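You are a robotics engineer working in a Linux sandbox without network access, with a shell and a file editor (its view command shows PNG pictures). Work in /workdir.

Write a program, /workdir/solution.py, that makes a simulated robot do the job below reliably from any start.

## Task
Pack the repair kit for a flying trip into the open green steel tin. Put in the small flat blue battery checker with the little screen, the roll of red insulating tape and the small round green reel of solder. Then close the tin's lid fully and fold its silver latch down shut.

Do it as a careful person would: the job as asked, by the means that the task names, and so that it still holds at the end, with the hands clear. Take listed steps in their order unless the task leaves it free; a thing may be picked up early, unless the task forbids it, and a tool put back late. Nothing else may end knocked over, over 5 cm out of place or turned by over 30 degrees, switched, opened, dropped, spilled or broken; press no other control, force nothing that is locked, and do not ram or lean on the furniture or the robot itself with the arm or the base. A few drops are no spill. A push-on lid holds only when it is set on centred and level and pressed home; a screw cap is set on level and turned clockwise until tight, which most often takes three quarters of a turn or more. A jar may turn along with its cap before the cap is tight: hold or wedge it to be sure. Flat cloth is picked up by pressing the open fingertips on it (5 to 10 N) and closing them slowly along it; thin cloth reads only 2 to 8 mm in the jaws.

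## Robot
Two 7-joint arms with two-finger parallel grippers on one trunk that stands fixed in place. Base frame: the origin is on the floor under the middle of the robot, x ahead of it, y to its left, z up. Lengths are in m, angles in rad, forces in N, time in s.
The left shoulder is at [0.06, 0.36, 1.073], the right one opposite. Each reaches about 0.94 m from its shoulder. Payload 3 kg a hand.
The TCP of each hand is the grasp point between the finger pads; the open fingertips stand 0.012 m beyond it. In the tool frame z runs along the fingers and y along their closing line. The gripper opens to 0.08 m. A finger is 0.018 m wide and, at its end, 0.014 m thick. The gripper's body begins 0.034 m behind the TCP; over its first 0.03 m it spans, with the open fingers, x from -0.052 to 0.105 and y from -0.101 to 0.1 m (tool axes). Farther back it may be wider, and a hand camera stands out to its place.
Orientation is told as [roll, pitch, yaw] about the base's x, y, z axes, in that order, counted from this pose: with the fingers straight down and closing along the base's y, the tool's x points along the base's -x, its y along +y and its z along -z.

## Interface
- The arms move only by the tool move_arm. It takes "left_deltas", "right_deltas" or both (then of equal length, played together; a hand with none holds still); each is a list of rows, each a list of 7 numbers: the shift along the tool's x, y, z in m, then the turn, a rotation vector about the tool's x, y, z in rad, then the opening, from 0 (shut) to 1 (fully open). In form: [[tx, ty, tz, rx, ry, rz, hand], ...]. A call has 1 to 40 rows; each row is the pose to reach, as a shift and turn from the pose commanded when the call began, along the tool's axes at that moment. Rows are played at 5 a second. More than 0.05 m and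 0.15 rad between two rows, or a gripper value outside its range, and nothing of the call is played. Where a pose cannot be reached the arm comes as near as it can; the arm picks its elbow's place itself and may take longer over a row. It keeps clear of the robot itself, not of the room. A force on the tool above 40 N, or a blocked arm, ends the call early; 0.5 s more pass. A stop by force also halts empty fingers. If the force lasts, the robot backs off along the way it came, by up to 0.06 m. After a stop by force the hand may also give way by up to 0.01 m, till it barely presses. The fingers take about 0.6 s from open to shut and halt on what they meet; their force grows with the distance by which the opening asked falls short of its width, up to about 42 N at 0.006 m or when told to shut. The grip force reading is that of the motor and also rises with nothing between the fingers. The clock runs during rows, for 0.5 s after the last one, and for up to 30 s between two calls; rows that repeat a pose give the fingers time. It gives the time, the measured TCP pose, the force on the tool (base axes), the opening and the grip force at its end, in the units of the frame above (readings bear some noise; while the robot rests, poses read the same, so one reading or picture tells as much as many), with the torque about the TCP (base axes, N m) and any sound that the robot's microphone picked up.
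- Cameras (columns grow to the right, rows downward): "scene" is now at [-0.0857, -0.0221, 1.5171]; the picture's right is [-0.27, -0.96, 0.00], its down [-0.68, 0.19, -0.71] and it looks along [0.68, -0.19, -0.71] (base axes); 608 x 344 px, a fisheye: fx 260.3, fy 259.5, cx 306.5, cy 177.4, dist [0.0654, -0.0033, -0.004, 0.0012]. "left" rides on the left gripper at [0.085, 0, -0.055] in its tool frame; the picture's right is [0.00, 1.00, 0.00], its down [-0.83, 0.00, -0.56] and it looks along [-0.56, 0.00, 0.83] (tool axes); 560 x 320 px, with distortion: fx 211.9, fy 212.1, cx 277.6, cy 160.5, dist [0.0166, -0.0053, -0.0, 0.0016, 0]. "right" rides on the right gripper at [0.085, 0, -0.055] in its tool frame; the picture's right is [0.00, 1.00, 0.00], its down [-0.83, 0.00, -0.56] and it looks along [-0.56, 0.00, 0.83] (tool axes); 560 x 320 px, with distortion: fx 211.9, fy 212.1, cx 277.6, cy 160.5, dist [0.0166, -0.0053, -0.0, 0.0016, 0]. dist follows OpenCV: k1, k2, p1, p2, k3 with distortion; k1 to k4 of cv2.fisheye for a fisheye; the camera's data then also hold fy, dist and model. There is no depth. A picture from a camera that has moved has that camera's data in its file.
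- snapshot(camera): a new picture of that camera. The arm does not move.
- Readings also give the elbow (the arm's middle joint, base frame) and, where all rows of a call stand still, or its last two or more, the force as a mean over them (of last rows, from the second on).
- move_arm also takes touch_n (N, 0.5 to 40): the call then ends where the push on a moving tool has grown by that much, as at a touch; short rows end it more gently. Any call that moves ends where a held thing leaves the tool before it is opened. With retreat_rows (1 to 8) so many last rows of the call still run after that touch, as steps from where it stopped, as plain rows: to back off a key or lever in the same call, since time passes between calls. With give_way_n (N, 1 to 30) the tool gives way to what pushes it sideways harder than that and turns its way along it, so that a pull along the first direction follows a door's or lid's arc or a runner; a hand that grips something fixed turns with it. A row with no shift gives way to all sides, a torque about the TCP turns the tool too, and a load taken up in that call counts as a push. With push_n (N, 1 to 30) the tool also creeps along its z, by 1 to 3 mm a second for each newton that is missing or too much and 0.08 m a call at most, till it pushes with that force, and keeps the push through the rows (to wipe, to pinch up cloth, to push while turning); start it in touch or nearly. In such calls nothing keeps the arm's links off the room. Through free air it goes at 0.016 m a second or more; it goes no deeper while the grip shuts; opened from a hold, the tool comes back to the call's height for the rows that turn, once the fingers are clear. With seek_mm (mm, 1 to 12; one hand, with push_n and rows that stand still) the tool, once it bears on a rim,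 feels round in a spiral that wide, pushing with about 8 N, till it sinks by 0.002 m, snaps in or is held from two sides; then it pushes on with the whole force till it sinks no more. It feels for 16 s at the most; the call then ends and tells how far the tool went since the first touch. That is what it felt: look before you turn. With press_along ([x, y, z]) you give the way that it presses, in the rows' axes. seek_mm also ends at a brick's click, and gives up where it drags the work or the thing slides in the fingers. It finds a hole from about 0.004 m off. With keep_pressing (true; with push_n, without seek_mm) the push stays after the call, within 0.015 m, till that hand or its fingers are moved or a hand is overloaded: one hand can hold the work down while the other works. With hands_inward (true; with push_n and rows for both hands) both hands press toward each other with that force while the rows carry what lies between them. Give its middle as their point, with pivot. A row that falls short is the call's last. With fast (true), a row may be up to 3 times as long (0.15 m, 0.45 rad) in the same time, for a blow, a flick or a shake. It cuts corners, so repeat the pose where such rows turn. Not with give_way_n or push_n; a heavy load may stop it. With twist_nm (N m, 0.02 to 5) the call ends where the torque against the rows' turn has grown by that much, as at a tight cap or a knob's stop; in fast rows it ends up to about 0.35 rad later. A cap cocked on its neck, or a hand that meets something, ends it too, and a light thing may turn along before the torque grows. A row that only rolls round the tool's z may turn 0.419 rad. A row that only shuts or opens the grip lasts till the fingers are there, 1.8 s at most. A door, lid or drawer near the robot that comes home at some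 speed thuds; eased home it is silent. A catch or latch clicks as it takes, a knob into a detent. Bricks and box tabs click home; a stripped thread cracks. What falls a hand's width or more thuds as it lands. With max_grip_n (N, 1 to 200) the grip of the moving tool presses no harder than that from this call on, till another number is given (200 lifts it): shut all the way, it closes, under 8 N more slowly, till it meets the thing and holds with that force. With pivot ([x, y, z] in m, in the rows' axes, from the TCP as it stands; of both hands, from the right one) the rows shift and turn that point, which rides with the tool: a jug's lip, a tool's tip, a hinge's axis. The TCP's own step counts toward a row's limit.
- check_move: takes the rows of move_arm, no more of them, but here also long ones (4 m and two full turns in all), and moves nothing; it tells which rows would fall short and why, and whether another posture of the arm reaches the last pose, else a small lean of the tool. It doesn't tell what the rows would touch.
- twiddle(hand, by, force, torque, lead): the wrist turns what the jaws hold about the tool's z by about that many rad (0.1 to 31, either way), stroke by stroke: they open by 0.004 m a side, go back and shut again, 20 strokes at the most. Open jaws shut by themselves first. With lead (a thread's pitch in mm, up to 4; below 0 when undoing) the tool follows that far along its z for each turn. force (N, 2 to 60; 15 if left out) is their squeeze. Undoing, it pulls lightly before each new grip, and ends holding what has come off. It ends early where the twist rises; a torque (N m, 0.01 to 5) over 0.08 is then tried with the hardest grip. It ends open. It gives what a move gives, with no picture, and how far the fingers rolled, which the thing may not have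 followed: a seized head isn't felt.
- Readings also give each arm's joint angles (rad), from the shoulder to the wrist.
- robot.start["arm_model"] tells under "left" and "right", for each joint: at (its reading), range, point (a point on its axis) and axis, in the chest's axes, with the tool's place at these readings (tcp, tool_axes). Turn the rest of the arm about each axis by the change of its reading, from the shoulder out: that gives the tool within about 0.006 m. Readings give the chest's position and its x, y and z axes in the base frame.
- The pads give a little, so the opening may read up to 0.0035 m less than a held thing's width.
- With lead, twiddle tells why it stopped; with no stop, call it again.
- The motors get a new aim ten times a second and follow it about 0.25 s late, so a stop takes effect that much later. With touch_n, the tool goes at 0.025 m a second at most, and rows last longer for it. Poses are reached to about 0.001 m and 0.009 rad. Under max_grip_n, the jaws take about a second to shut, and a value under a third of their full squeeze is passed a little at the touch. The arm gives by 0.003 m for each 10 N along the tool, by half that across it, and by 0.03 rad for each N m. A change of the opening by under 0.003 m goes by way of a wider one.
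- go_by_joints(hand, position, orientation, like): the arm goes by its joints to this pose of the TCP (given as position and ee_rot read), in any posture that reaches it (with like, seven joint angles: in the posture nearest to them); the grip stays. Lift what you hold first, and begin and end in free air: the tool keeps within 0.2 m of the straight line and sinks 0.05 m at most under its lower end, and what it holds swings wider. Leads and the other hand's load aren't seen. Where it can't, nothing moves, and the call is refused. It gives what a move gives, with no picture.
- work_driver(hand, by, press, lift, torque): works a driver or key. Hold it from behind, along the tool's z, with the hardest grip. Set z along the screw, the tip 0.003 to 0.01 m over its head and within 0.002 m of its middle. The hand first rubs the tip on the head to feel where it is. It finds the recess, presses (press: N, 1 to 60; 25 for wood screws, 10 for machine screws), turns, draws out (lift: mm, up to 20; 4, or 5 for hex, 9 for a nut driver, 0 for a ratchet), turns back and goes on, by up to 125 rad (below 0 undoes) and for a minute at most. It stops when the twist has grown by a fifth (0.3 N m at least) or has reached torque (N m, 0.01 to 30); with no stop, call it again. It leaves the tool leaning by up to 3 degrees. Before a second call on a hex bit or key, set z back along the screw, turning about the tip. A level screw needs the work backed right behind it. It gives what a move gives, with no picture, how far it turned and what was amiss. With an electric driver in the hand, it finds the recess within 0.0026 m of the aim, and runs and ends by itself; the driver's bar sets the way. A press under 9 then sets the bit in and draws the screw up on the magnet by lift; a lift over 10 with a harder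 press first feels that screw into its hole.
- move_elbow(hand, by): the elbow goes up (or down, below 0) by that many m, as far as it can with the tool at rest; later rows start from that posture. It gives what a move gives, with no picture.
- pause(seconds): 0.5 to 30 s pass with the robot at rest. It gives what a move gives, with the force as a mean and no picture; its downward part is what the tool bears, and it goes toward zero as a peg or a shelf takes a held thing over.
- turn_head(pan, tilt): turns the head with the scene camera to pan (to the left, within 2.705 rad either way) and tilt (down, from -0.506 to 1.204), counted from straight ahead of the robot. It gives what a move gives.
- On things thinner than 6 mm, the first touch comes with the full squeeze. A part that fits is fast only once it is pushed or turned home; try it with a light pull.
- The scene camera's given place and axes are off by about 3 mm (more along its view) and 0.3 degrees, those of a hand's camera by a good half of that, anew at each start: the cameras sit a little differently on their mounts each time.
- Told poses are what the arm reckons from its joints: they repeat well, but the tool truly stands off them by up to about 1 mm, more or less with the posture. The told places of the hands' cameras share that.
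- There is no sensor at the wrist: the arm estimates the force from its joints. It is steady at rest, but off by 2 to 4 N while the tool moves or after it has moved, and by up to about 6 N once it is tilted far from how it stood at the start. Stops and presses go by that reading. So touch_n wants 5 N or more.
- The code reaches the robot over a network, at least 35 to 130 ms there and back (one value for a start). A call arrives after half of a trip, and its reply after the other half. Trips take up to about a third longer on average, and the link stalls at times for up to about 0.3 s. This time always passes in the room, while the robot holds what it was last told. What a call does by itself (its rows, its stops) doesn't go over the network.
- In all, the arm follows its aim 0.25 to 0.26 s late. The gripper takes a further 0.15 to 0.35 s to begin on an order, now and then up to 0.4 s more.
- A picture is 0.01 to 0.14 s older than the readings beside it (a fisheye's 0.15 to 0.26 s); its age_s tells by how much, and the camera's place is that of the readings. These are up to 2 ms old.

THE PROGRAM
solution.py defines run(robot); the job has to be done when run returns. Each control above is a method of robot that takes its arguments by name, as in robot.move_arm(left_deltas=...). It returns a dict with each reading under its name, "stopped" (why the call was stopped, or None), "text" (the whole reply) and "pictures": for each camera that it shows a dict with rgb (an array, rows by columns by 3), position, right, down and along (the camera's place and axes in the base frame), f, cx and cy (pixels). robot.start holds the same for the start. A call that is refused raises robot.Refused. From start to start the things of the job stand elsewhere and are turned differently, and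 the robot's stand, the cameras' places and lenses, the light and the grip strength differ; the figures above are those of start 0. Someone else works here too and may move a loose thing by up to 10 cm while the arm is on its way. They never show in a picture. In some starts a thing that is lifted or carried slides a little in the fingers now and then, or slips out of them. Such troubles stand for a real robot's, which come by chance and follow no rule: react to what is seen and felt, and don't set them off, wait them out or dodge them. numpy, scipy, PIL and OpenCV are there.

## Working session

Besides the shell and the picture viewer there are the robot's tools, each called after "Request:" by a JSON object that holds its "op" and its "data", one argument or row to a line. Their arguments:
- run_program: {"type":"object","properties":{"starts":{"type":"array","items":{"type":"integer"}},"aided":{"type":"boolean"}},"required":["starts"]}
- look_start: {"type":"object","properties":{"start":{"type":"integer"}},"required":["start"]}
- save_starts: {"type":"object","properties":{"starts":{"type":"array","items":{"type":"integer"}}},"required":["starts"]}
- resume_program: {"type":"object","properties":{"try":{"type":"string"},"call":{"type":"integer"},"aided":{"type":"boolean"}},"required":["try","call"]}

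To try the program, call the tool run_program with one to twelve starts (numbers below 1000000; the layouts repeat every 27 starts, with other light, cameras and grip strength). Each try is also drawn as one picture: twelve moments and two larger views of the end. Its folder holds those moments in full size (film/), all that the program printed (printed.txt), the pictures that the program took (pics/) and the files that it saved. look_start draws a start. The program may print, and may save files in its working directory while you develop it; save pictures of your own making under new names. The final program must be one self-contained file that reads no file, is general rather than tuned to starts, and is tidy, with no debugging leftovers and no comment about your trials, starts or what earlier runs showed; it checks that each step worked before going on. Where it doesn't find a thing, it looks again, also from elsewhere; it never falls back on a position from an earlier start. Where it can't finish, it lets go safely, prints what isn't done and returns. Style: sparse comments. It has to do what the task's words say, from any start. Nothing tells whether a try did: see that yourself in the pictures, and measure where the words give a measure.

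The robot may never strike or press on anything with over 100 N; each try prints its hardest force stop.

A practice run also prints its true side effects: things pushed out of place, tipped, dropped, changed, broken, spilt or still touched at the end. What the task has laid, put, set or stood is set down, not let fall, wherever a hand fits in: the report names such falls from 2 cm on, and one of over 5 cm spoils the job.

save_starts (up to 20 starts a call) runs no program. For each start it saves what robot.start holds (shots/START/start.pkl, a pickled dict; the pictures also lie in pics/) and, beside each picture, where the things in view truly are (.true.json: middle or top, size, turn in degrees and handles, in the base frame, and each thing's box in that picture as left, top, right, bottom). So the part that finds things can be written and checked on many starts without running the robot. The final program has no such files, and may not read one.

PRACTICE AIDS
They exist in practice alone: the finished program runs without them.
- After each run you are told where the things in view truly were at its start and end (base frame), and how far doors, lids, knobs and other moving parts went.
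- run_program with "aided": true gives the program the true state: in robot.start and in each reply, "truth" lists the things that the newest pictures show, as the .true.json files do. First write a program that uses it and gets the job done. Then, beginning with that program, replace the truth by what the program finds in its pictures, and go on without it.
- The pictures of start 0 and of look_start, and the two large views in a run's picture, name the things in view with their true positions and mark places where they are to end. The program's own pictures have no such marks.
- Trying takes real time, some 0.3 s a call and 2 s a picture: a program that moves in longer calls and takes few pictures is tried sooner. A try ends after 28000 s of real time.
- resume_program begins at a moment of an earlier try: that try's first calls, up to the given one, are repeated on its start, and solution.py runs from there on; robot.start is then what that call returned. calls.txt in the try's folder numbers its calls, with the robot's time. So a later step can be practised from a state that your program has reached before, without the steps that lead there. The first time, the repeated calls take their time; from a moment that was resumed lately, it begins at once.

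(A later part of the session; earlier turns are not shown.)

Request:
{"op": "run_program", "data": {
  "starts": [6,9,10,11,13,14,15,18,19,21,23,25],
  "aided": true
}}

```text
start 6: the program ran to its end; ended at 183 s after 97 calls; force stops 0; side effects: pack checker was let fall 3 cm into its place; picture: runs/016_start6/film.png
truly, at the start (base frame, m): pack checker middle [0.771, 0.351, 0.913], turned -149.0 degrees; steel battery tin middle [0.656, 0.028, 0.967], turned -113.0 degrees; insulating tape middle [0.722, -0.248, 0.909], turned -22.0 degrees; solder reel middle [0.689, -0.37, 0.911], turned -178.0 degrees; battery tin lid middle [0.73, -0.003, 1.104], turned to 98.0 degrees (shut 0.0, open 98.0); battery tin latch middle [0.75, -0.012, 1.191], turned to 100.0 degrees (shut 0.0, open 100.0)
truly, at the end (base frame, m): steel battery tin middle [0.656, 0.029, 0.967], turned -113.0 degrees; battery tin lid middle [0.657, 0.029, 1.038], turned to -0.0 degrees (shut 0.0, open 98.0); battery tin latch middle [0.593, 0.056, 1.011], turned to 0.1 degrees (shut 0.0, open 100.0)
truly, parts that move: battery tin lid turns from 0 (shut) to 98 (open) degrees: 98 at the start, -0 to 98 on the way, -0 at the end; battery tin latch turns from 0 (shut) to 100 (open) degrees: 100 at the start, 0.1 to 100 on the way, 0.1 at the end; case clip turns from 0 (shut) to 90 (open) degrees: -0 at the start, -0 to -0 on the way, -0 at the end; kitchen scale tare button slides from 0 (shut) to 2 (open) mm: -0 at the start, -0 to -0 on the way, -0 at the end; second drone motor turns from 0 (shut) to 360 (open) degrees: -0 at the start, -0 to -0 on the way, -0 at the end; second drone motor turns from 0 (shut) to 360 (open) degrees: -0 at the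 start, -0 to -0 on the way, -0 at the end; second drone motor turns from 0 (shut) to 360 (open) degrees: -0 at the start, -0 to -0 on the way, -0 at the end; second drone motor turns from 0 (shut) to 360 (open) degrees: -0 at the start, -0 to -0 on the way, -0 at the end
The kit is packed and the tin is latched.

start 9: the program ran to its end; ended at 215 s after 111 calls; force stops 0; side effects: none; picture: runs/016_start9/film.png
truly, at the start (base frame, m): pack checker middle [0.754, 0.331, 0.913], turned 160.0 degrees; steel battery tin middle [0.723, 0.073, 0.967], turned -8.0 degrees; insulating tape middle [0.606, -0.271, 0.909], turned 155.0 degrees; solder reel middle [0.711, -0.106, 0.911], turned 179.0 degrees; battery tin lid middle [0.734, 0.152, 1.104], turned to 98.0 degrees (shut 0.0, open 98.0); battery tin latch middle [0.737, 0.174, 1.191], turned to 100.0 degrees (shut 0.0, open 100.0)
truly, at the end (base frame, m): steel battery tin middle [0.722, 0.072, 0.967], turned -9.0 degrees; battery tin lid middle [0.722, 0.073, 1.038], turned to -0.0 degrees (shut 0.0, open 98.0); battery tin latch middle [0.711, 0.004, 1.011], turned to 0.1 degrees (shut 0.0, open 100.0)
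truly, parts that move: battery tin lid turns from 0 (shut) to 98 (open) degrees: 98 at the start, -0 to 98 on the way, -0 at the end; battery tin latch turns from 0 (shut) to 100 (open) degrees: 100 at the start, 0.1 to 100 on the way, 0.1 at the end; case clip turns from 0 (shut) to 90 (open) degrees: -0 at the start, -0 to -0 on the way, -0 at the end; heat-shrink case lid turns from 0 (shut) to 100 (open) degrees: -0 at the start, -0 to -0 on the way, -0 at the end; kitchen scale tare button slides from 0 (shut) to 2 (open) mm: -0 at the start, -0 to -0 on the way, -0 at the end; second drone motor turns from 0 (shut) to 360 (open) degrees: -0 at the start, -0 to -0 on the way, -0 at the end; second drone motor turns from 0 (shut) to 360 (open) degrees: -0 at the start, -0 to -0 on the way, -0 at the end; second drone motor turns from 0 (shut) to 360 (open) degrees: -0 at the start, -0 to -0 on the way, -0 at the end
The kit is packed and the tin is latched.

start 10: the program ran to its end; ended at 167 s after 89 calls; force stops 0; side effects: none; picture: runs/016_start10/film.png
truly, at the start (base frame, m): pack checker middle [0.583, 0.175, 0.913], turned 116.0 degrees; steel battery tin middle [0.615, -0.09, 0.967], turned -12.0 degrees; insulating tape middle [0.705, -0.245, 0.909], turned -2.0 degrees; solder reel middle [0.605, -0.418, 0.911], turned -69.0 degrees; battery tin lid middle [0.633, -0.012, 1.104], turned to 98.0 degrees (shut 0.0, open 98.0); battery tin latch middle [0.637, 0.01, 1.191], turned to 100.0 degrees (shut 0.0, open 100.0)
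truly, at the end (base frame, m): pack checker middle [0.623, -0.084, 0.917], turned 168.0 degrees; steel battery tin middle [0.618, -0.091, 0.967], turned -13.0 degrees; solder reel middle [0.62, -0.096, 0.96], turned -36.0 degrees; battery tin lid middle [0.619, -0.09, 1.038], turned to -0.0 degrees (shut 0.0, open 98.0); battery tin latch middle [0.603, -0.158, 1.011], turned to 0.1 degrees (shut 0.0, open 100.0)
truly, parts that move: battery tin lid turns from 0 (shut) to 98 (open) degrees: 98 at the start, -0 to 98 on the way, -0 at the end; battery tin latch turns from 0 (shut) to 100 (open) degrees: 100 at the start, 0.1 to 100 on the way, 0.1 at the end; kitchen scale tare button slides from 0 (shut) to 2 (open) mm: -0 at the start, -0 to -0 on the way, -0 at the end; second drone motor turns from 0 (shut) to 360 (open) degrees: -0 at the start, -0 to -0 on the way, -0 at the end; second drone motor turns from 0 (shut) to 360 (open) degrees: -0 at the start, -0 to -0 on the way, -0 at the end; second drone motor turns from 0 (shut) to 360 (open) degrees: -0 at the start, -0 to -0 on the way, -0 at the end; second drone motor turns from 0 (shut) to 360 (open) degrees: -0 at the start, -0 to -0 on the way, -0 at the end
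The kit is packed and the tin is latched.

start 11: the program ran to its end; ended at 201 s after 100 calls; force stops 0; side effects: none; picture: runs/016_start11/film.png
truly, at the start (base frame, m): pack checker middle [0.574, 0.248, 0.913], turned 27.0 degrees; steel battery tin middle [0.629, 0.028, 0.967], turned -111.0 degrees; insulating tape middle [0.672, -0.29, 0.909], turned 48.0 degrees; solder reel middle [0.72, -0.19, 0.911], turned 49.0 degrees; battery tin lid middle [0.704, -0.001, 1.104], turned to 98.0 degrees (shut 0.0, open 98.0); battery tin latch middle [0.725, -0.009, 1.191], turned to 100.0 degrees (shut 0.0, open 100.0)
truly, at the end (base frame, m): steel battery tin middle [0.629, 0.028, 0.967], turned -111.0 degrees; battery tin lid middle [0.63, 0.028, 1.038], turned to -0.0 degrees (shut 0.0, open 98.0); battery tin latch middle [0.565, 0.053, 1.011], turned to 0.1 degrees (shut 0.0, open 100.0)
truly, parts that move: battery tin lid turns from 0 (shut) to 98 (open) degrees: 98 at the start, -0 to 98 on the way, -0 at the end; battery tin latch turns from 0 (shut) to 100 (open) degrees: 100 at the start, 0.1 to 100 on the way, 0.1 at the end; case clip turns from 0 (shut) to 90 (open) degrees: -0 at the start, -0 to -0 on the way, -0 at the end; kitchen scale tare button slides from 0 (shut) to 2 (open) mm: -0 at the start, -0 to -0 on the way, -0 at the end; second drone motor turns from 0 (shut) to 360 (open) degrees: -0 at the start, -0 to -0 on the way, -0 at the end; second drone motor turns from 0 (shut) to 360 (open) degrees: -0 at the start, -0 to -0 on the way, -0 at the end; second drone motor turns from 0 (shut) to 360 (open) degrees: -0 at the start, -0 to -0 on the way, -0 at the end; second drone motor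 turns from 0 (shut) to 360 (open) degrees: -0 at the start, -0 to -0 on the way, -0 at the end
The kit is packed and the tin is latched.

start 13: the program ran to its end; ended at 199 s after 105 calls; force stops 0; side effects: pack checker was let fall 2 cm into its place; picture: runs/016_start13/film.png
truly, at the start (base frame, m): pack checker middle [0.724, 0.337, 0.913], turned 80.0 degrees; steel battery tin middle [0.715, 0.022, 0.967], turned -139.0 degrees; insulating tape middle [0.68, -0.476, 0.909], turned -90.0 degrees; solder reel middle [0.706, -0.397, 0.911], turned -104.0 degrees; battery tin lid middle [0.767, -0.038, 1.104], turned to 98.0 degrees (shut 0.0, open 98.0); battery tin latch middle [0.782, -0.055, 1.191], turned to 100.0 degrees (shut 0.0, open 100.0)
truly, at the end (base frame, m): steel battery tin middle [0.709, 0.021, 0.967], turned -138.0 degrees; battery tin lid middle [0.71, 0.02, 1.038], turned to -0.0 degrees (shut 0.0, open 98.0); battery tin latch middle [0.663, 0.072, 1.011], turned to 0.1 degrees (shut 0.0, open 100.0)
truly, parts that move: battery tin lid turns from 0 (shut) to 98 (open) degrees: 98 at the start, -0 to 98 on the way, -0 at the end; battery tin latch turns from 0 (shut) to 100 (open) degrees: 100 at the start, 0.1 to 100 on the way, 0.1 at the end; case clip turns from 0 (shut) to 90 (open) degrees: -0 at the start, -0 to -0 on the way, -0 at the end; key ring turns from -5 (shut) to 150 (open) degrees: -0.5 at the start, -0.5 to -0.5 on the way, -0.5 at the end; second drone motor turns from 0 (shut) to 360 (open) degrees: -0 at the start, -0 to -0 on the way, -0 at the end; kitchen scale tare button slides from 0 (shut) to 2 (open) mm: -0 at the start, -0 to -0 on the way, -0 at the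 end; second drone motor turns from 0 (shut) to 360 (open) degrees: -0 at the start, -0 to -0 on the way, -0 at the end; second drone motor turns from 0 (shut) to 360 (open) degrees: -0 at the start, -0 to -0 on the way, -0 at the end
The kit is packed and the tin is latched.

start 14: the program ran to its end; ended at 188 s after 96 calls; force stops 0; side effects: pack checker was let fall 3 cm into its place; picture: runs/016_start14/film.png
truly, at the start (base frame, m): pack checker middle [0.648, 0.197, 0.913], turned -119.0 degrees; steel battery tin middle [0.663, -0.085, 0.967], turned -66.0 degrees; insulating tape middle [0.665, -0.446, 0.909], turned -68.0 degrees; solder reel middle [0.762, -0.379, 0.911], turned 43.0 degrees; battery tin lid middle [0.736, -0.053, 1.104], turned to 98.0 degrees (shut 0.0, open 98.0); battery tin latch middle [0.757, -0.044, 1.191], turned to 100.0 degrees (shut 0.0, open 100.0)
truly, at the end (base frame, m): steel battery tin middle [0.663, -0.086, 0.967], turned -66.0 degrees; battery tin lid middle [0.664, -0.085, 1.038], turned to -0.0 degrees (shut 0.0, open 98.0); battery tin latch middle [0.6, -0.114, 1.011], turned to -0.0 degrees (shut 0.0, open 100.0)
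truly, parts that move: battery tin lid turns from 0 (shut) to 98 (open) degrees: 98 at the start, -0 to 98 on the way, -0 at the end; battery tin latch turns from 0 (shut) to 100 (open) degrees: 100 at the start, -0 to 100 on the way, -0 at the end; case clip turns from 0 (shut) to 90 (open) degrees: -0 at the start, -0 to -0 on the way, -0 at the end; second drone motor turns from 0 (shut) to 360 (open) degrees: -0 at the start, -0 to -0 on the way, -0 at the end; kitchen scale tare button slides from 0 (shut) to 2 (open) mm: -0 at the start, -0 to -0 on the way, -0 at the end; second drone motor turns from 0 (shut) to 360 (open) degrees: -0 at the start, -0 to -0 on the way, -0 at the end; second drone motor turns from 0 (shut) to 360 (open) degrees: -0 at the start, -0 to -0 on the way, -0 at the end; second drone motor turns from 0 (shut) to 360 (open) degrees: -0 at the start, -0 to -0 on the way, -0 at the end
The kit is packed and the tin is latched.

start 15: the program ran to its end; ended at 190 s after 102 calls; force stops 0; side effects: pack checker was let fall 3 cm into its place; picture: runs/016_start15/film.png
truly, at the start (base frame, m): pack checker middle [0.687, 0.398, 0.913], turned 36.0 degrees; steel battery tin middle [0.653, -0.029, 0.967], turned -74.0 degrees; insulating tape middle [0.701, -0.303, 0.909], turned -18.0 degrees; solder reel middle [0.789, -0.36, 0.911], turned -31.0 degrees; battery tin lid middle [0.73, -0.007, 1.104], turned to 98.0 degrees (shut 0.0, open 98.0); battery tin latch middle [0.752, -0.001, 1.191], turned to 100.0 degrees (shut 0.0, open 100.0)
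truly, at the end (base frame, m): steel battery tin middle [0.653, -0.03, 0.967], turned -74.0 degrees; battery tin lid middle [0.654, -0.03, 1.038], turned to -0.0 degrees (shut 0.0, open 98.0); battery tin latch middle [0.586, -0.049, 1.011], turned to 0.1 degrees (shut 0.0, open 100.0)
truly, parts that move: battery tin lid turns from 0 (shut) to 98 (open) degrees: 98 at the start, -0 to 98 on the way, -0 at the end; battery tin latch turns from 0 (shut) to 100 (open) degrees: 100 at the start, 0.1 to 100 on the way, 0.1 at the end; case clip turns from 0 (shut) to 90 (open) degrees: -0 at the start, -0 to -0 on the way, -0 at the end; key ring turns from -5 (shut) to 150 (open) degrees: -0.5 at the start, -0.5 to -0.5 on the way, -0.5 at the end; heat-shrink case lid turns from 0 (shut) to 100 (open) degrees: -0 at the start, -0 to -0 on the way, -0 at the end; second drone motor turns from 0 (shut) to 360 (open) degrees: -0 at the start, -0 to -0 on the way, -0 at the end; second drone motor turns from 0 (shut) to 360 (open) degrees: -0 at the start, -0 to -0 on the way, -0 at the end; second drone motor turns from 0 (shut) to 360 (open) degrees: -0 at the start, -0 to -0 on the way, -0 at the end
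The kit is packed and the tin is latched.

start 18: the program ran to its end; ended at 192 s after 101 calls; force stops 0; side effects: pack checker was let fall 2 cm into its place; picture: runs/016_start18/film.png
truly, at the start (base frame, m): pack checker middle [0.678, 0.369, 0.913], turned -44.0 degrees; steel battery tin middle [0.724, 0.051, 0.967], turned -19.0 degrees; insulating tape middle [0.745, -0.418, 0.909], turned -158.0 degrees; solder reel middle [0.781, -0.174, 0.911], turned 8.0 degrees; battery tin lid middle [0.749, 0.127, 1.104], turned to 98.0 degrees (shut 0.0, open 98.0); battery tin latch middle [0.757, 0.148, 1.191], turned to 100.0 degrees (shut 0.0, open 100.0)
truly, at the end (base frame, m): steel battery tin middle [0.725, 0.051, 0.967], turned -18.0 degrees; battery tin lid middle [0.725, 0.052, 1.038], turned to -0.0 degrees (shut 0.0, open 98.0); battery tin latch middle [0.703, -0.015, 1.011], turned to 0.1 degrees (shut 0.0, open 100.0)
truly, parts that move: battery tin lid turns from 0 (shut) to 98 (open) degrees: 98 at the start, -0 to 98 on the way, -0 at the end; battery tin latch turns from 0 (shut) to 100 (open) degrees: 100 at the start, 0.1 to 100 on the way, 0.1 at the end; case clip turns from 0 (shut) to 90 (open) degrees: -0 at the start, -0 to -0 on the way, -0 at the end; key ring turns from -5 (shut) to 150 (open) degrees: -0.5 at the start, -0.5 to -0.5 on the way, -0.5 at the end; kitchen scale tare button slides from 0 (shut) to 2 (open) mm: -0 at the start, -0 to -0 on the way, -0 at the end; heat-shrink case lid turns from 0 (shut) to 100 (open) degrees: -0 at the start, -0 to -0 on the way, -0 at the end; second drone motor turns from 0 (shut) to 360 (open) degrees: -0 at the start, -0 to -0 on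 the way, -0 at the end; second drone motor turns from 0 (shut) to 360 (open) degrees: -0 at the start, -0 to -0 on the way, -0 at the end
The kit is packed and the tin is latched.

start 19: the program ran to its end; ended at 197 s after 99 calls; force stops 0; side effects: pack checker was let fall 2 cm into its place; picture: runs/016_start19/film.png
truly, at the start (base frame, m): pack checker middle [0.667, 0.264, 0.913], turned -63.0 degrees; steel battery tin middle [0.631, 0.027, 0.967], turned 25.0 degrees; insulating tape middle [0.692, -0.472, 0.909], turned 35.0 degrees; solder reel middle [0.713, -0.252, 0.911], turned -68.0 degrees; battery tin lid middle [0.598, 0.1, 1.104], turned to 98.0 degrees (shut 0.0, open 98.0); battery tin latch middle [0.588, 0.12, 1.191], turned to 100.0 degrees (shut 0.0, open 100.0)
truly, at the end (base frame, m): steel battery tin middle [0.633, 0.029, 0.967], turned 23.0 degrees; battery tin lid middle [0.632, 0.03, 1.038], turned to -0.0 degrees (shut 0.0, open 98.0); battery tin latch middle [0.66, -0.035, 1.011], turned to 0.1 degrees (shut 0.0, open 100.0)
truly, parts that move: battery tin lid turns from 0 (shut) to 98 (open) degrees: 98 at the start, -0 to 98 on the way, -0 at the end; battery tin latch turns from 0 (shut) to 100 (open) degrees: 100 at the start, 0.1 to 100 on the way, 0.1 at the end; case clip turns from 0 (shut) to 90 (open) degrees: -0 at the start, -0 to -0 on the way, -0 at the end; key ring turns from -5 (shut) to 150 (open) degrees: -0.5 at the start, -0.5 to -0.5 on the way, -0.5 at the end; heat-shrink case lid turns from 0 (shut) to 100 (open) degrees: -0 at the start, -0 to -0 on the way, -0 at the end; bottom left parts cabinet drawer slides from 0 (shut) to 125 (open) mm: 0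 at the start, 0 to 0 on the way, 0 at the end; second drone motor turns from 0 (shut) to 360 (open) degrees: -0 at the start, -0 to -0 on the way, -0 at the end; kitchen scale tare button slides from 0 (shut) to 2 (open) mm: -0 at the start, -0 to -0 on the way, -0 at the end
The kit is packed and the tin is latched.

start 21: the program ran to its end; ended at 205 s after 104 calls; force stops 0; side effects: pack checker was let fall 3 cm into its place; picture: runs/016_start21/film.png
truly, at the start (base frame, m): pack checker middle [0.663, 0.248, 0.913], turned 6.0 degrees; steel battery tin middle [0.721, -0.021, 0.967], turned -69.0 degrees; insulating tape middle [0.833, -0.361, 0.909], turned -11.0 degrees; solder reel middle [0.703, -0.368, 0.911], turned 96.0 degrees; battery tin lid middle [0.796, 0.007, 1.104], turned to 98.0 degrees (shut 0.0, open 98.0); battery tin latch middle [0.817, 0.015, 1.191], turned to 100.0 degrees (shut 0.0, open 100.0)
truly, at the end (base frame, m): steel battery tin middle [0.72, -0.019, 0.967], turned -71.0 degrees; battery tin lid middle [0.721, -0.019, 1.038], turned to -0.0 degrees (shut 0.0, open 98.0); battery tin latch middle [0.655, -0.042, 1.011], turned to 0.1 degrees (shut 0.0, open 100.0)
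truly, parts that move: battery tin lid turns from 0 (shut) to 98 (open) degrees: 98 at the start, -0 to 98 on the way, -0 at the end; battery tin latch turns from 0 (shut) to 100 (open) degrees: 100 at the start, 0.1 to 100 on the way, 0.1 at the end; case clip turns from 0 (shut) to 90 (open) degrees: -0 at the start, -0 to -0 on the way, -0 at the end; second drone motor turns from 0 (shut) to 360 (open) degrees: -0 at the start, -0 to -0 on the way, -0 at the end; key ring turns from -5 (shut) to 150 (open) degrees: -0.5 at the start, -0.5 to -0.5 on the way, -0.5 at the end; second drone motor turns from 0 (shut) to 360 (open) degrees: -0 at the start, -0 to -0 on the way, -0 at the end; second drone motor turns from 0 (shut) to 360 (open) degrees: -0 at the start, -0 to -0 on the way, -0 at the end; second drone motor turns from 0 (shut) to 360 (open) degrees: -0 at the start, -0 to -0 on the way, -0 at the end
The kit is packed and the tin is latched.

start 23: the program ran to its end; ended at 228 s after 119 calls; force stops 0; side effects: pack checker was let fall 2 cm into its place; picture: runs/016_start23/film.png
truly, at the start (base frame, m): pack checker middle [0.685, 0.265, 0.913], turned -67.0 degrees; steel battery tin middle [0.716, 0.025, 0.967], turned 12.0 degrees; insulating tape middle [0.717, -0.223, 0.909], turned 176.0 degrees; solder reel middle [0.838, -0.349, 0.911], turned 121.0 degrees; battery tin lid middle [0.699, 0.103, 1.104], turned to 98.0 degrees (shut 0.0, open 98.0); battery tin latch middle [0.695, 0.125, 1.191], turned to 100.0 degrees (shut 0.0, open 100.0)
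truly, at the end (base frame, m): steel battery tin middle [0.716, 0.026, 0.967], turned 11.0 degrees; battery tin lid middle [0.716, 0.027, 1.038], turned to -0.0 degrees (shut 0.0, open 98.0); battery tin latch middle [0.73, -0.042, 1.011], turned to 0.1 degrees (shut 0.0, open 100.0)
truly, parts that move: battery tin lid turns from 0 (shut) to 98 (open) degrees: 98 at the start, -0 to 98 on the way, -0 at the end; battery tin latch turns from 0 (shut) to 100 (open) degrees: 100 at the start, 0.1 to 100 on the way, 0.1 at the end; case clip turns from 0 (shut) to 90 (open) degrees: -0 at the start, -0 to -0 on the way, -0 at the end; second drone motor turns from 0 (shut) to 360 (open) degrees: -0 at the start, -0 to -0 on the way, -0 at the end; second drone motor turns from 0 (shut) to 360 (open) degrees: -0 at the start, -0 to -0 on the way, -0 at the end; second drone motor turns from 0 (shut) to 360 (open) degrees: -0 at the start, -0 to -0 on the way, -0 at the end; kitchen scale tare button slides from 0 (shut) to 2 (open) mm: -0 at the start, -0 to -0 on the way, -0 at the end; second drone motor turns from 0 (shut) to 360 (open) degrees: -0 at the start, -0 to -0 on the way, -0 at the end
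Trouble: the right hand was stopped (stopped in row 6 (right hand): the held thing left the tool; the commanded pose is now the measured one).
The kit is packed and the tin is latched.

start 25: the program ran to its end; ended at 899 s after 583 calls; force stops 0; side effects: checker on the floor; insulating tape was let fall 3 cm into its place; picture: runs/016_start25/film.png
truly, at the start (base frame, m): pack checker middle [0.715, 0.333, 0.913], turned -128.0 degrees; steel battery tin middle [0.706, 0.014, 0.967], turned -137.0 degrees; insulating tape middle [0.601, -0.438, 0.909], turned 83.0 degrees; solder reel middle [0.785, -0.166, 0.911], turned -134.0 degrees; battery tin lid middle [0.76, -0.044, 1.104], turned to 98.0 degrees (shut 0.0, open 98.0); battery tin latch middle [0.775, -0.061, 1.191], turned to 100.0 degrees (shut 0.0, open 100.0)
truly, at the end (base frame, m): pack checker middle [0.673, 0.372, 0.012], turned 165.0 degrees; steel battery tin middle [0.706, 0.014, 0.967], turned -137.0 degrees; solder reel middle [0.686, 0.042, 0.934], turned 122.0 degrees; battery tin lid middle [0.76, -0.044, 1.104], turned to 98.0 degrees (shut 0.0, open 98.0); battery tin latch middle [0.775, -0.061, 1.191], turned to 100.0 degrees (shut 0.0, open 100.0)
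truly, parts that move: battery tin lid turns from 0 (shut) to 98 (open) degrees: 98 at the start, 98 to 98 on the way, 98 at the end; battery tin latch turns from 0 (shut) to 100 (open) degrees: 100 at the start, 100 to 100 on the way, 100 at the end; case clip turns from 0 (shut) to 90 (open) degrees: -0 at the start, -0 to -0 on the way, -0 at the end; kitchen scale tare button slides from 0 (shut) to 2 (open) mm: -0 at the start, -0 to -0 on the way, -0 at the end; second drone motor turns from 0 (shut) to 360 (open) degrees: -0 at the start, -0 to -0 on the way, -0 at the end; second drone motor turns from 0 (shut) to 360 (open) degrees: -0 at the start, -0 to -0 on the way, -0 at the end; second drone motor turns from 0 (shut) to 360 (open) degrees: -0 at the start, -0 to -0 on the way, -0 at the end; second drone motor turns from 0 (shut) to 360 (open) degrees: -0 at the start, -0 to -0 on the way, -0 at the end
Trouble: the left arm was stopped (stopped (left hand): the held thing left the tool; the commanded pose is now the measured one).
Trouble: the checker was not found.
Trouble: the checker was not found.
Trouble: the checker was not found.
Trouble: the checker was not found.
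Trouble: the checker was not found.
Trouble: the checker was not found.
Trouble: the checker was not found.
Trouble: the checker was not found.
Trouble: the checker was not found.
Trouble: the checker was not found.
Trouble: the checker was not found.
Trouble: the checker was not found.
Trouble: the checker was not found.
Trouble: the checker was not found.
Trouble: the checker was not found.
Trouble: the checker was not found.
Trouble: the checker was not found.
Trouble: the checker was not found.
Trouble: the checker was not found.
Not done: the checker is not in the tin; the lid is not shut; the latch is not folded shut.
```

```bash
cd /workdir && grep -v "view#\|fit_" runs/016_start25/dev.log | head -60
```

```text
  > survey [] sim=0 real=0
      2.5 go_b left dq=0.02  p=[0.3292, 0.4401, 1.4003] r=[-0.0, -0.0, 0.0] F=[2.5, 0.8, -0.3] w=0.08  
      4.1 go_b right dq=0.02  p=[0.3293, -0.4401, 1.4001] r=[0.0, 0.0, 0.0] F=[1.8, 0.0, -1.1] w=0.08  
  > choose ['checker'] sim=6 real=23
    plan left c=3.2 fall=0.026 drop=0.021 grasp=[  0.   0. 322.] goal=[-0.    -0.019  0.052] [  0.   9. 313.] hops=2 spot=None
  > take ['checker'] sim=6 real=33
  > park ['right'] sim=6 real=33
      18.8 go_b left dq=0.07  p=[0.5617, 0.4265, 1.2527] r=[-1.0, -0.0, -19.0] F=[-1.7, 1.7, 1.3] w=0.08  
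      20.3 go_b left dq=0.04  p=[0.6979, 0.349, 1.0182] r=[0.0, 0.0, -38.0] F=[0.1, 2.6, 1.7] w=0.08  
      24.0 move left rows=12 {'touch_n': 8} p=[0.698, 0.3465, 0.9679] r=[0.0, -0.0, -38.0] F=[0.1, 1.2, 1.3] w=0.08  
      27.8 move left rows=13 {'touch_n': 8} p=[0.6976, 0.3464, 0.9181] r=[0.0, -0.0, -38.0] F=[-1.1, 2.4, 3.0] w=0.08  
      29.8 move left rows=5  p=[0.6976, 0.3464, 0.9183] r=[0.0, -0.0, -38.0] F=[-1.8, 1.8, 2.8] w=0.0616  
      31.5 move left rows=6  p=[0.6979, 0.349, 1.018] r=[0.0, -0.0, -37.0] F=[0.4, 1.6, 0.8] w=0.0616  
      32.4 go_b left dq=0.02  p=[0.7048, 0.3184, 1.0603] r=[-1.0, 0.0, -42.0] F=[0.7, 2.6, 0.6] w=0.0616  
      33.8 go_b left dq=0.01  p=[0.728, 0.173, 1.081] r=[-1.0, 5.0, -45.0] F=[1.3, 0.0, 1.9] w=0.0616  
      35.4 go_b left dq=0.06  p=[0.695, 0.0257, 1.0932] r=[0.0, 9.0, -47.0] F=[1.1, 1.5, 0.7] w=0.0 stopped (left hand): the held thing left the tool; the comma ['heard: thud']
Trouble: the left arm was stopped (stopped (left hand): the held thing left the tool; the commanded pose is now the measured one).
  > recover [] sim=35 real=60
      37.2 move left rows=3  p=[0.6951, 0.0262, 1.0931] r=[0.0, 9.0, -47.0] F=[-1.0, 2.5, 2.6] w=0.08  
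  > search ['checker'] sim=37 real=62
  > park ['left'] sim=37 real=62
      39.4 go_b left dq=0.02  p=[0.6531, 0.2272, 1.2585] r=[-1.0, 6.0, -31.0] F=[0.1, 0.7, 1.4] w=0.08  
      40.9 go_b left dq=0.02  p=[0.5111, 0.3771, 1.3653] r=[-1.0, 3.0, -16.0] F=[1.1, 1.4, 1.9] w=0.08  
      43.1 go_b left dq=0.02  p=[0.3313, 0.4398, 1.3996] r=[0.0, 0.0, -0.0] F=[0.8, 2.3, 1.0] w=0.08  
  > park ['right'] sim=43 real=68
    upright checker None 
    upright checker None 
    upright checker None 
  > view_of [] sim=43 real=77
  > park ['left'] sim=43 real=77
      47.6 go_b right dq=0.00  p=[0.4893, -0.3425, 1.3384] r=[-8.0, 7.0, 45.0] F=[-1.3, -1.8, 0.0] w=0.08  
      48.9 go_b right dq=0.11  p=[0.5762, -0.1452, 1.2395] r=[-7.0, 17.0, 94.0] F=[0.7, -1.7, -0.6] w=0.08  
      50.1 go_b right dq=0.00  p=[0.6367, -0.0557, 1.1929] r=[-5.0, 21.0, 117.0] F=[1.5, -0.5, 0.5] w=0.08  
      51.3 go_b right dq=0.05  p=[0.674, 0.0399, 1.1242] r=[0.0, 25.0, 140.0] F=[-0.3, -0.9, -1.3] w=0.08  
  > lies_in_tin ['checker'] sim=51 real=86
    in tin False pile=[ 0.    -0.014  0.004] true=[-0.218 -0.29  -0.888] [np.float64(0.0)]
    upright checker None 
  > view_of [] sim=51 real=86
  > park ['left'] sim=51 real=87
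      55.5 go_b right dq=0.09  p=[0.6112, -0.0051, 1.1418] r=[-0.0, -5.0, 20.0] F=[2.4, 0.8, -2.6] w=0.08  
  > lies_in_tin ['checker'] sim=56 real=93
    in tin False pile=[ 0.    -0.014  0.004] true=[-0.218 -0.29  -0.888] [np.float64(0.0)]
    upright checker None 
  > view_of [] sim=56 real=93
  > park ['left'] sim=56 real=93
      58.4 go_b right dq=0.00  p=[0.6545, -0.1575, 1.2674] r=[6.0, 2.0, -35.0] F=[0.7, 2.4, -3.8] w=0.08  
      59.9 go_b right dq=0.02  p=[0.743, -0.1506, 1.2177] r=[8.0, 14.0, -66.0] F=[-0.3, -0.9, -1.5] w=0.08  
      61.3 go_b right dq=0.01  p=[0.8161, -0.1559, 1.1542] r=[0.0, 25.0, -100.0] F=[0.4, 0.6, -1.9] w=0.08  
  > lies_in_tin ['checker'] sim=61 real=101
    in tin False pile=[ 0.    -0.014  0.004] true=[-0.218 -0.29  -0.888] [np.float64(0.0)]
    upright checker None 
  > view_of [] sim=61 real=102
  > park ['left'] sim=61 real=103
      63.7 go_b right dq=0.03  p=[0.7082, -0.1218, 1.2961] r=[7.0, 14.0, -65.0] F=[2.0, -1.6, -2.4] w=0.08  
      65.5 go_b right dq=0.00  p=[0.6295, 0.0832, 1.0941] r=[-0.0, 25.0, -60.0] F=[0.6, -0.6, -2.4] w=0.08  
  > lies_in_tin ['checker'] sim=66 real=110
    in tin False pile=[ 0.    -0.014  0.004] true=[-0.218 -0.29  -0.888] [np.float64(0.0)]
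    upright checker None 
  > view_of [] sim=66 real=111
  > park ['left'] sim=66 real=111
```

View /workdir/runs/016_start25/film.png

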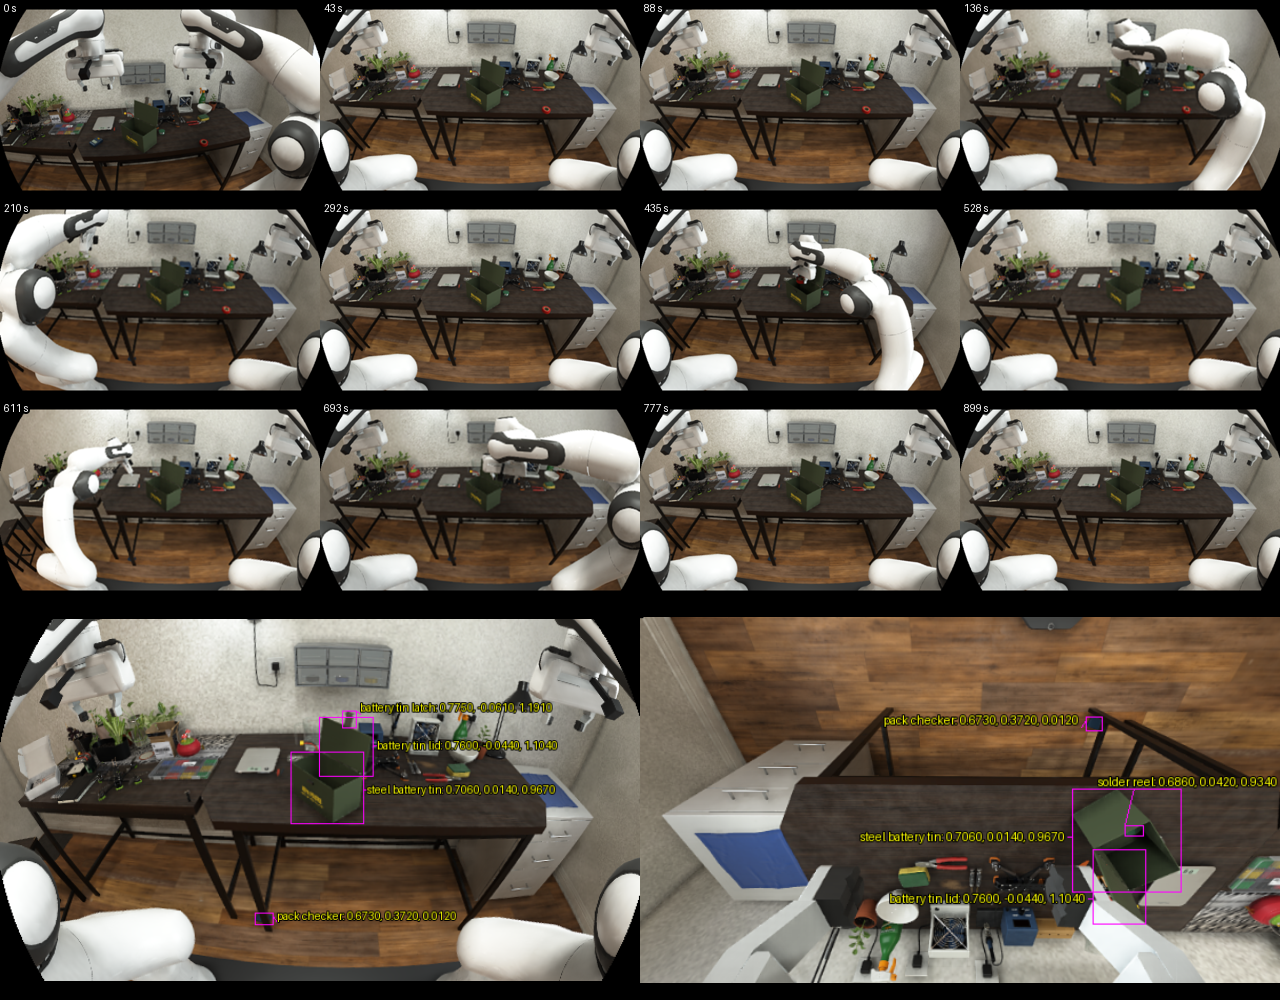

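```bash
cd /workdir && for s in 6 9 10 11 13 14 15 18 19 21 23 25; do echo "== $s $(tail -1 runs/016_start$s/dev.log)"; grep "plan \|in tin True" runs/016_start$s/dev.log | cut -c1-150; done; grep -n -B3 -A6 "left the tool" runs/016_start23/dev.log | cut -c1-200 | head -40
```

```text
== 6 real=252 cpu=26
    plan left c=3.2 fall=0.026 drop=0.021 grasp=[  0.   0. 302.] goal=[ 0.    -0.019  0.052] [  0.   9. 337.] hops=2 spot=None
    in tin True pile=[0.    0.004 0.023] true=[0.    0.005 0.017] [np.float64(0.63)]
    plan right c=2.7 fall=0.017 drop=0.017 grasp=[ 0.  0. 15.] goal=[-0.    -0.013  0.056] [  0.   0. 337.] hops=3 spot=None
    in tin True pile=[ 0.    -0.013  0.042] true=[ 0.003 -0.013  0.035] [np.float64(0.5)]
    plan right c=1.6 fall=0.003 drop=0.003 grasp=[0. 0. 0.] goal=[-0.    -0.013  0.065] [  0.   0. 337.] hops=3 spot=None
    in tin True pile=[-0.    -0.013  0.064] true=[ 0.    -0.013  0.056] [np.float64(0.75)]
== 9 real=292 cpu=29
    plan left c=4.2 fall=0.020 drop=0.005 grasp=[  0. -20. 249.] goal=[-0.    -0.021  0.052] [  0.   6. 441.] hops=3 spot=None
    in tin True pile=[-0.    -0.002  0.023] true=[-0.001 -0.013  0.017] [np.float64(0.63)]
    plan right c=2.9 fall=0.018 drop=0.008 grasp=[ 0. 20.  0.] goal=[-0.    -0.016  0.056] [  0.  -6. 441.] hops=1 spot=None
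    in tin True pile=[-0.    -0.014  0.042] true=[ 0.006 -0.013  0.038] [np.float64(0.32)]
    plan right c=1.0 fall=0.003 drop=0.001 grasp=[0. 0. 0.] goal=[-0.    -0.013  0.065] [  0.  -9. 442.] hops=2 spot=None
    plan left c=0.9 fall=0.003 drop=0.003 grasp=[ 0.  0. 75.] goal=[-0.    -0.013  0.065] [  0.   0. 442.] hops=2 spot=None
    in tin True pile=[ 0.    -0.013  0.064] true=[ 0.    -0.013  0.059] [np.float64(0.81)]
== 10 real=252 cpu=28
    plan right c=4.4 fall=0.022 drop=0.011 grasp=[  0. -10.  26.] goal=[-0.    -0.019  0.052] [  0.   9. 437.] hops=4 spot=None
    in tin True pile=[-0.     0.002  0.023] true=[-0.001 -0.003  0.017] [np.float64(0.71)]
    plan right c=2.1 fall=0.017 drop=0.016 grasp=[ 0.  0. 75.] goal=[-0.    -0.011  0.056] [  0.   3. 437.] hops=2 spot=None
    in tin True pile=[-0.    -0.011  0.042] true=[-0.    -0.007  0.039] [np.float64(0.52)]
    plan right c=1.1 fall=0.003 drop=0.003 grasp=[ 0.  0. 45.] goal=[-0.    -0.013  0.065] [  0.   0. 437.] hops=2 spot=None
    in tin True pile=[-0.    -0.013  0.064] true=[-0.    -0.011  0.06 ] [np.float64(0.78)]
== 11 real=289 cpu=37
    plan left c=4.1 fall=0.022 drop=0.010 grasp=[ -0. -20. -75.] goal=[ 0.    -0.025  0.052] [  0.   0. 339.] hops=2 spot=None
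    in tin True pile=[-0.    -0.005  0.023] true=[ 0.001 -0.011  0.017] [np.float64(0.61)]
    plan right c=2.3 fall=0.017 drop=0.017 grasp=[ 0.  0. 30.] goal=[-0.    -0.013  0.056] [  0.   0. 338.] hops=2 spot=None
    in tin True pile=[ 0.    -0.013  0.042] true=[ 0.001 -0.009  0.038] [np.float64(0.49)]
    plan right c=1.6 fall=0.003 drop=0.003 grasp=[ 0.  0. 60.] goal=[ 0.    -0.013  0.065] [  0.   0. 339.] hops=3 spot=None
    plan right c=1.2 fall=0.003 drop=0.003 grasp=[ 0.  0. 30.] goal=[ 0.    -0.013  0.065] [  0.   0. 339.] hops=2 spot=None
    in tin True pile=[ 0.    -0.013  0.064] true=[ 0.    -0.012  0.059] [np.float64(0.73)]
== 13 real=286 cpu=26
    plan left c=3.1 fall=0.022 drop=0.011 grasp=[  0. -10. 170.] goal=[-0.    -0.019  0.052] [  0.   9. 311.] hops=2 spot=None
    in tin True pile=[-0.     0.002  0.023] true=[-0.    -0.005  0.017] [np.float64(0.59)]
    plan right c=3.2 fall=0.017 drop=0.016 grasp=[  0.   0. 255.] goal=[-0.    -0.011  0.056] [  0.   3. 312.] hops=2 spot=None
    in tin True pile=[-0.    -0.011  0.042] true=[-0.004 -0.012  0.035] [np.float64(0.51)]
    plan right c=1.8 fall=0.003 drop=0.003 grasp=[  0.   0. 270.] goal=[ 0.    -0.013  0.065] [  0.   0. 311.] hops=3 spot=None
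    in tin True pile=[ 0.    -0.013  0.064] true=[-0.001 -0.013  0.056] [np.float64(0.78)]
== 14 real=262 cpu=29
    plan left c=4.0 fall=0.026 drop=0.021 grasp=[  0.   0. 332.] goal=[ 0.    -0.019  0.052] [  0.   9. 385.] hops=4 spot=None
    in tin True pile=[-0.     0.004  0.023] true=[0.    0.001 0.017] [np.float64(0.45)]
    plan right c=2.4 fall=0.017 drop=0.017 grasp=[  0.   0. 330.] goal=[ 0.    -0.013  0.056] [  0.   0. 384.] hops=2 spot=None
    in tin True pile=[-0.    -0.013  0.042] true=[ 0.001 -0.012  0.035] [np.float64(0.49)]
    plan right c=1.0 fall=0.003 drop=0.003 grasp=[ 0.  0. 15.] goal=[-0.    -0.013  0.065] [  0.   0. 384.] hops=2 spot=None
    in tin True pile=[ 0.    -0.013  0.064] true=[ 0.    -0.01   0.056] [np.float64(0.81)]
== 15 real=272 cpu=31
    plan left c=4.3 fall=0.030 drop=0.030 grasp=[ -0.  10. -54.] goal=[-0.    -0.019  0.052] [  0.   9. 377.] hops=3 spot=None
    in tin True pile=[-0.    -0.007  0.023] true=[ 0.002 -0.008  0.017] [np.float64(0.46)]
    plan right c=1.9 fall=0.017 drop=0.017 grasp=[0. 0. 0.] goal=[-0.    -0.013  0.056] [  0.   0. 376.] hops=2 spot=None
    plan right c=2.0 fall=0.017 drop=0.017 grasp=[ 0.  0. 15.] goal=[-0.    -0.013  0.056] [  0.   0. 376.] hops=2 spot=None
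    in tin True pile=[-0.    -0.013  0.042] true=[-0.001 -0.008  0.038] [np.float64(0.5)]
    plan right c=1.1 fall=0.003 drop=0.003 grasp=[0. 0. 0.] goal=[-0.    -0.013  0.065] [  0.   0. 376.] hops=2 spot=None
    in tin True pile=[-0.    -0.013  0.064] true=[-0.    -0.013  0.059] [np.float64(0.76)]
== 18 real=258 cpu=25
    plan left c=5.1 fall=0.030 drop=0.019 grasp=[  0. -20. 407.] goal=[ 0.    -0.013  0.056] [  0.   0. 432.] hops=3 spot=None
    in tin True pile=[-0.    -0.004  0.023] true=[-0.001 -0.007  0.017] [np.float64(0.69)]
    plan right c=2.5 fall=0.017 drop=0.016 grasp=[ 0.  0. 30.] goal=[ 0.    -0.015  0.056] [  0.  -3. 431.] hops=2 spot=None
    in tin True pile=[ 0.    -0.014  0.042] true=[ 0.    -0.013  0.038] [np.float64(0.4)]
    plan right c=1.0 fall=0.003 drop=0.002 grasp=[ 0.  0. 60.] goal=[-0.    -0.015  0.065] [  0.  -3. 431.] hops=2 spot=None
    in tin True pile=[-0.    -0.015  0.064] true=[ 0.001 -0.014  0.058] [np.float64(0.93)]
== 19 real=277 cpu=26
    plan left c=4.7 fall=0.029 drop=0.005 grasp=[  0.  30. 387.] goal=[ 0.    -0.005  0.064] [  0. -15. 115.] hops=2 spot=None
    in tin True pile=[ 0.    -0.014  0.023] true=[ 0.001 -0.005  0.017] [np.float64(0.4)]
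    plan right c=2.4 fall=0.017 drop=0.016 grasp=[  0.   0. 120.] goal=[-0.    -0.015  0.056] [  0.  -3. 113.] hops=2 spot=None
    in tin True pile=[-0.    -0.014  0.042] true=[ 0.001 -0.022  0.035] [np.float64(0.49)]
    plan right c=1.2 fall=0.003 drop=0.001 grasp=[ 0.  0. 30.] goal=[-0.    -0.013  0.065] [  0.  -9. 114.] hops=2 spot=None
    in tin True pile=[ 0.    -0.012  0.064] true=[ 0.001 -0.012  0.056] [np.float64(0.72)]
== 21 real=290 cpu=32
    plan left c=3.6 fall=0.029 drop=0.027 grasp=[ 0.  0. 96.] goal=[-0.    -0.023  0.052] [  0.   3. 380.] hops=3 spot=None
    plan left c=3.8 fall=0.027 drop=0.024 grasp=[ -0.   0. -80.] goal=[ 0.    -0.027  0.052] [  0.   6. 380.] hops=4 spot=None
    in tin True pile=[ 0.    -0.003  0.023] true=[ 0.    -0.007  0.017] [np.float64(0.36)]
    plan right c=2.2 fall=0.017 drop=0.016 grasp=[0. 0. 0.] goal=[ 0.    -0.011  0.056] [  0.   3. 380.] hops=2 spot=None
    in tin True pile=[ 0.    -0.011  0.042] true=[-0.    -0.008  0.038] [np.float64(0.53)]
    plan right c=1.2 fall=0.003 drop=0.003 grasp=[  0.   0. 345.] goal=[-0.    -0.013  0.065] [  0.   0. 381.] hops=2 spot=None
    in tin True pile=[-0.    -0.013  0.064] true=[-0.002 -0.013  0.059] [np.float64(0.84)]
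== 23 real=318 cpu=28
    plan left c=5.0 fall=0.025 drop=0.017 grasp=[  0. -10. 203.] goal=[-0.    -0.023  0.052] [  0.   3. 461.] hops=3 spot=None
    in tin True pile=[-0.    -0.001  0.023] true=[-0.    -0.003  0.017] [np.float64(0.67)]
    plan right c=2.3 fall=0.017 drop=0.017 grasp=[ 0.  0. 75.] goal=[ 0.    -0.013  0.056] [  0.   0. 461.] hops=2 spot=None
    in tin True pile=[ 0.    -0.013  0.042] true=[ 0.001 -0.012  0.039] [np.float64(0.52)]
    plan right c=1.2 fall=0.003 drop=0.003 grasp=[0. 0. 0.] goal=[-0.    -0.013  0.065] [  0.   0. 462.] hops=2 spot=None
    plan right c=1.6 fall=0.003 drop=0.001 grasp=[  0.  10. 165.] goal=[ 0.    -0.013  0.065] [  0.   0. 461.] hops=2 spot=None
    in tin True pile=[-0.    -0.011  0.064] true=[ 0.    -0.012  0.059] [np.float64(0.74)]
== 25 real=993 cpu=161
    plan left c=3.2 fall=0.026 drop=0.021 grasp=[  0.   0. 322.] goal=[-0.    -0.019  0.052] [  0.   9. 313.] hops=2 spot=None
    plan right c=4.1 fall=0.032 drop=0.032 grasp=[ 0. 10.  0.] goal=[-0.    -0.019  0.052] [  0.   9. 313.] hops=3 spot=None
    in tin True pile=[-0.    -0.019  0.023] true=[ 0.    -0.018  0.013] [np.float64(0.5)]
    plan right c=3.2 fall=0.010 drop=0.004 grasp=[  0. -20.  60.] goal=[-0.    -0.021  0.052] [  0.   6. 313.] hops=3 spot=None
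    in tin True pile=[-0.    -0.026  0.045] true=[-0.003 -0.037  0.034] [np.float64(0.57)]
104-    fit_reel n=1 m=1.00 [ 0.835 -0.348  0.9    0.   ] err=[-2.5  0.8] +0 true=[0.838, -0.349, 0.911]
105-      117.9 move right rows=13 {'touch_n': 8} p=[0.8356, -0.3478, 0.9203] r=[-0.0, 0.0, 0.0] F=[0.6, 0.0, 0.6] w=0.0698  
106-      119.8 move right rows=5  p=[0.8356, -0.3477, 0.9204] r=[-0.0, 0.0, 0.0] F=[0.8, 0.1, 0.8] w=0.0468  
107:      122.1 move right rows=6  p=[0.8369, -0.3486, 1.0203] r=[0.0, 0.0, 0.0] F=[0.3, 0.9, -1.0] w=0.0 stopped in row 6 (right hand): the held thing left the tool; 
108:Trouble: the right hand was stopped (stopped in row 6 (right hand): the held thing left the tool; the commanded pose is now the measured one).
109-  > recover [] sim=122 real=186
110-      124.0 move right rows=3  p=[0.8369, -0.3485, 1.0202] r=[0.0, 0.0, 0.0] F=[0.1, 0.2, -0.9] w=0.0698  
111-  > search ['reel'] sim=124 real=188
112-  > park ['left'] sim=124 real=188
113-  > park ['right'] sim=124 real=188
114-      125.7 go_b right dq=0.02  p=[0.7197, -0.4117, 1.2235] r=[-1.0, 0.0, 1.0] F=[0.0, 1.1, -0.5] w=0.0698  
```

```bash
cd /workdir && cat dev/offline.py; cat dev/ed.py
```

```text
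import sys; sys.path.insert(0,'dev')
from see_test import *
def setup(s):
    T=truth(s); st=pickle.load(open(f'shots/{s}/start.pkl','rb')); arms={h:Arm(h,st) for h in HANDS}
    t=T['steel battery tin']; tin=Tin(*(np.array([*t['centre'][:2],0.9])+turn(2,rad(t['yaw']))@[0,0.003,0]),rad(t['yaw']))
    things={n:np.array([*T[m]['centre'][:2],0.9,rad(T[m]['yaw'])]) for n,m in NAMES.items()}
    park={}
    for h in HANDS:
        q,_=arms[h].postures(np.array([[0.33,-0.44*arms[h].inward,1.4,0,0,0]]),0.02); park[h]=q[(arms[h].swivel(q)+np.abs(q[:,2])).argmin()]
    B=Bench(start_views(s),tin,things)
    return arms,tin,things,park,B
def show(p):
    P=arms[p.side].pose(between(np.array([p.start]+p.way),[8]*len(p.way)))[0]
    return f" {p.side} c={p.cost:.1f} fall={p.fall*1000:.0f}/{p.drop*1000:.0f} g_p={np.degrees(p.grasp[4]):.0f} rel={np.degrees(p.goal[3:5]).round()} hops={len(p.way)} zmax={P[:,2].max():.2f} xmin={P[:,0].min():.2f}"
if __name__=='__main__':
  for s in map(int,sys.argv[1:] or range(27)):
    arms,tin,things,park,B=setup(s); print('start',s,'yaw',round(np.degrees(tin.yaw)))
    support=TIN_FLOOR
    for n in NAMES:
        place=things.pop(n); target=tin_target(tin,n,tin.world([0,-.014,support])); t0=time.time()
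        sp=[Space(arms[h],tin,things,arms[o].spheres(park[o],0.08)) for h,o in zip(HANDS,HANDS[::-1])]
        en=[plan_entries(x,n,target) for x in sp]
        for attempt in range(3):
            p=cheapest(plan_carry(x,B,n,place,e) for x,e in zip(sp,en)); out=f'   {n:8s}'+(show(p) if p else ' none')
            if p and (p.fall<0.036 or attempt): break
            r=plan_relay(sp,B,n,place,en,p.cost-1 if p else 99)
            if r: print(out,'-> relay',show(r),r.spot.round(2),f'{time.time()-t0:.1f}s'); place=r.spot; continue
            if p: out+=' (no better relay)'; break
            if attempt: break
            d=cheapest(plan_drag(x,B,n,place) for x in sp)
            if not d: break
            place=place+np.r_[d.keys[2,:2]-d.keys[1,:2],0,0]; print(out,'-> drag',d.side,round(d.cost,1),np.degrees(d.keys[1,3:]).round(),place.round(2),f'{time.time()-t0:.1f}s')
        print(out,f'{time.time()-t0:.1f}s',flush=True); support+=0.02
def sub(f,a,b):
    f='/workdir/'+f
    s=open(f).read(); assert s.count(a)==1,(f,a,s.count(a)); open(f,'w').write(s.replace(a,b))
```

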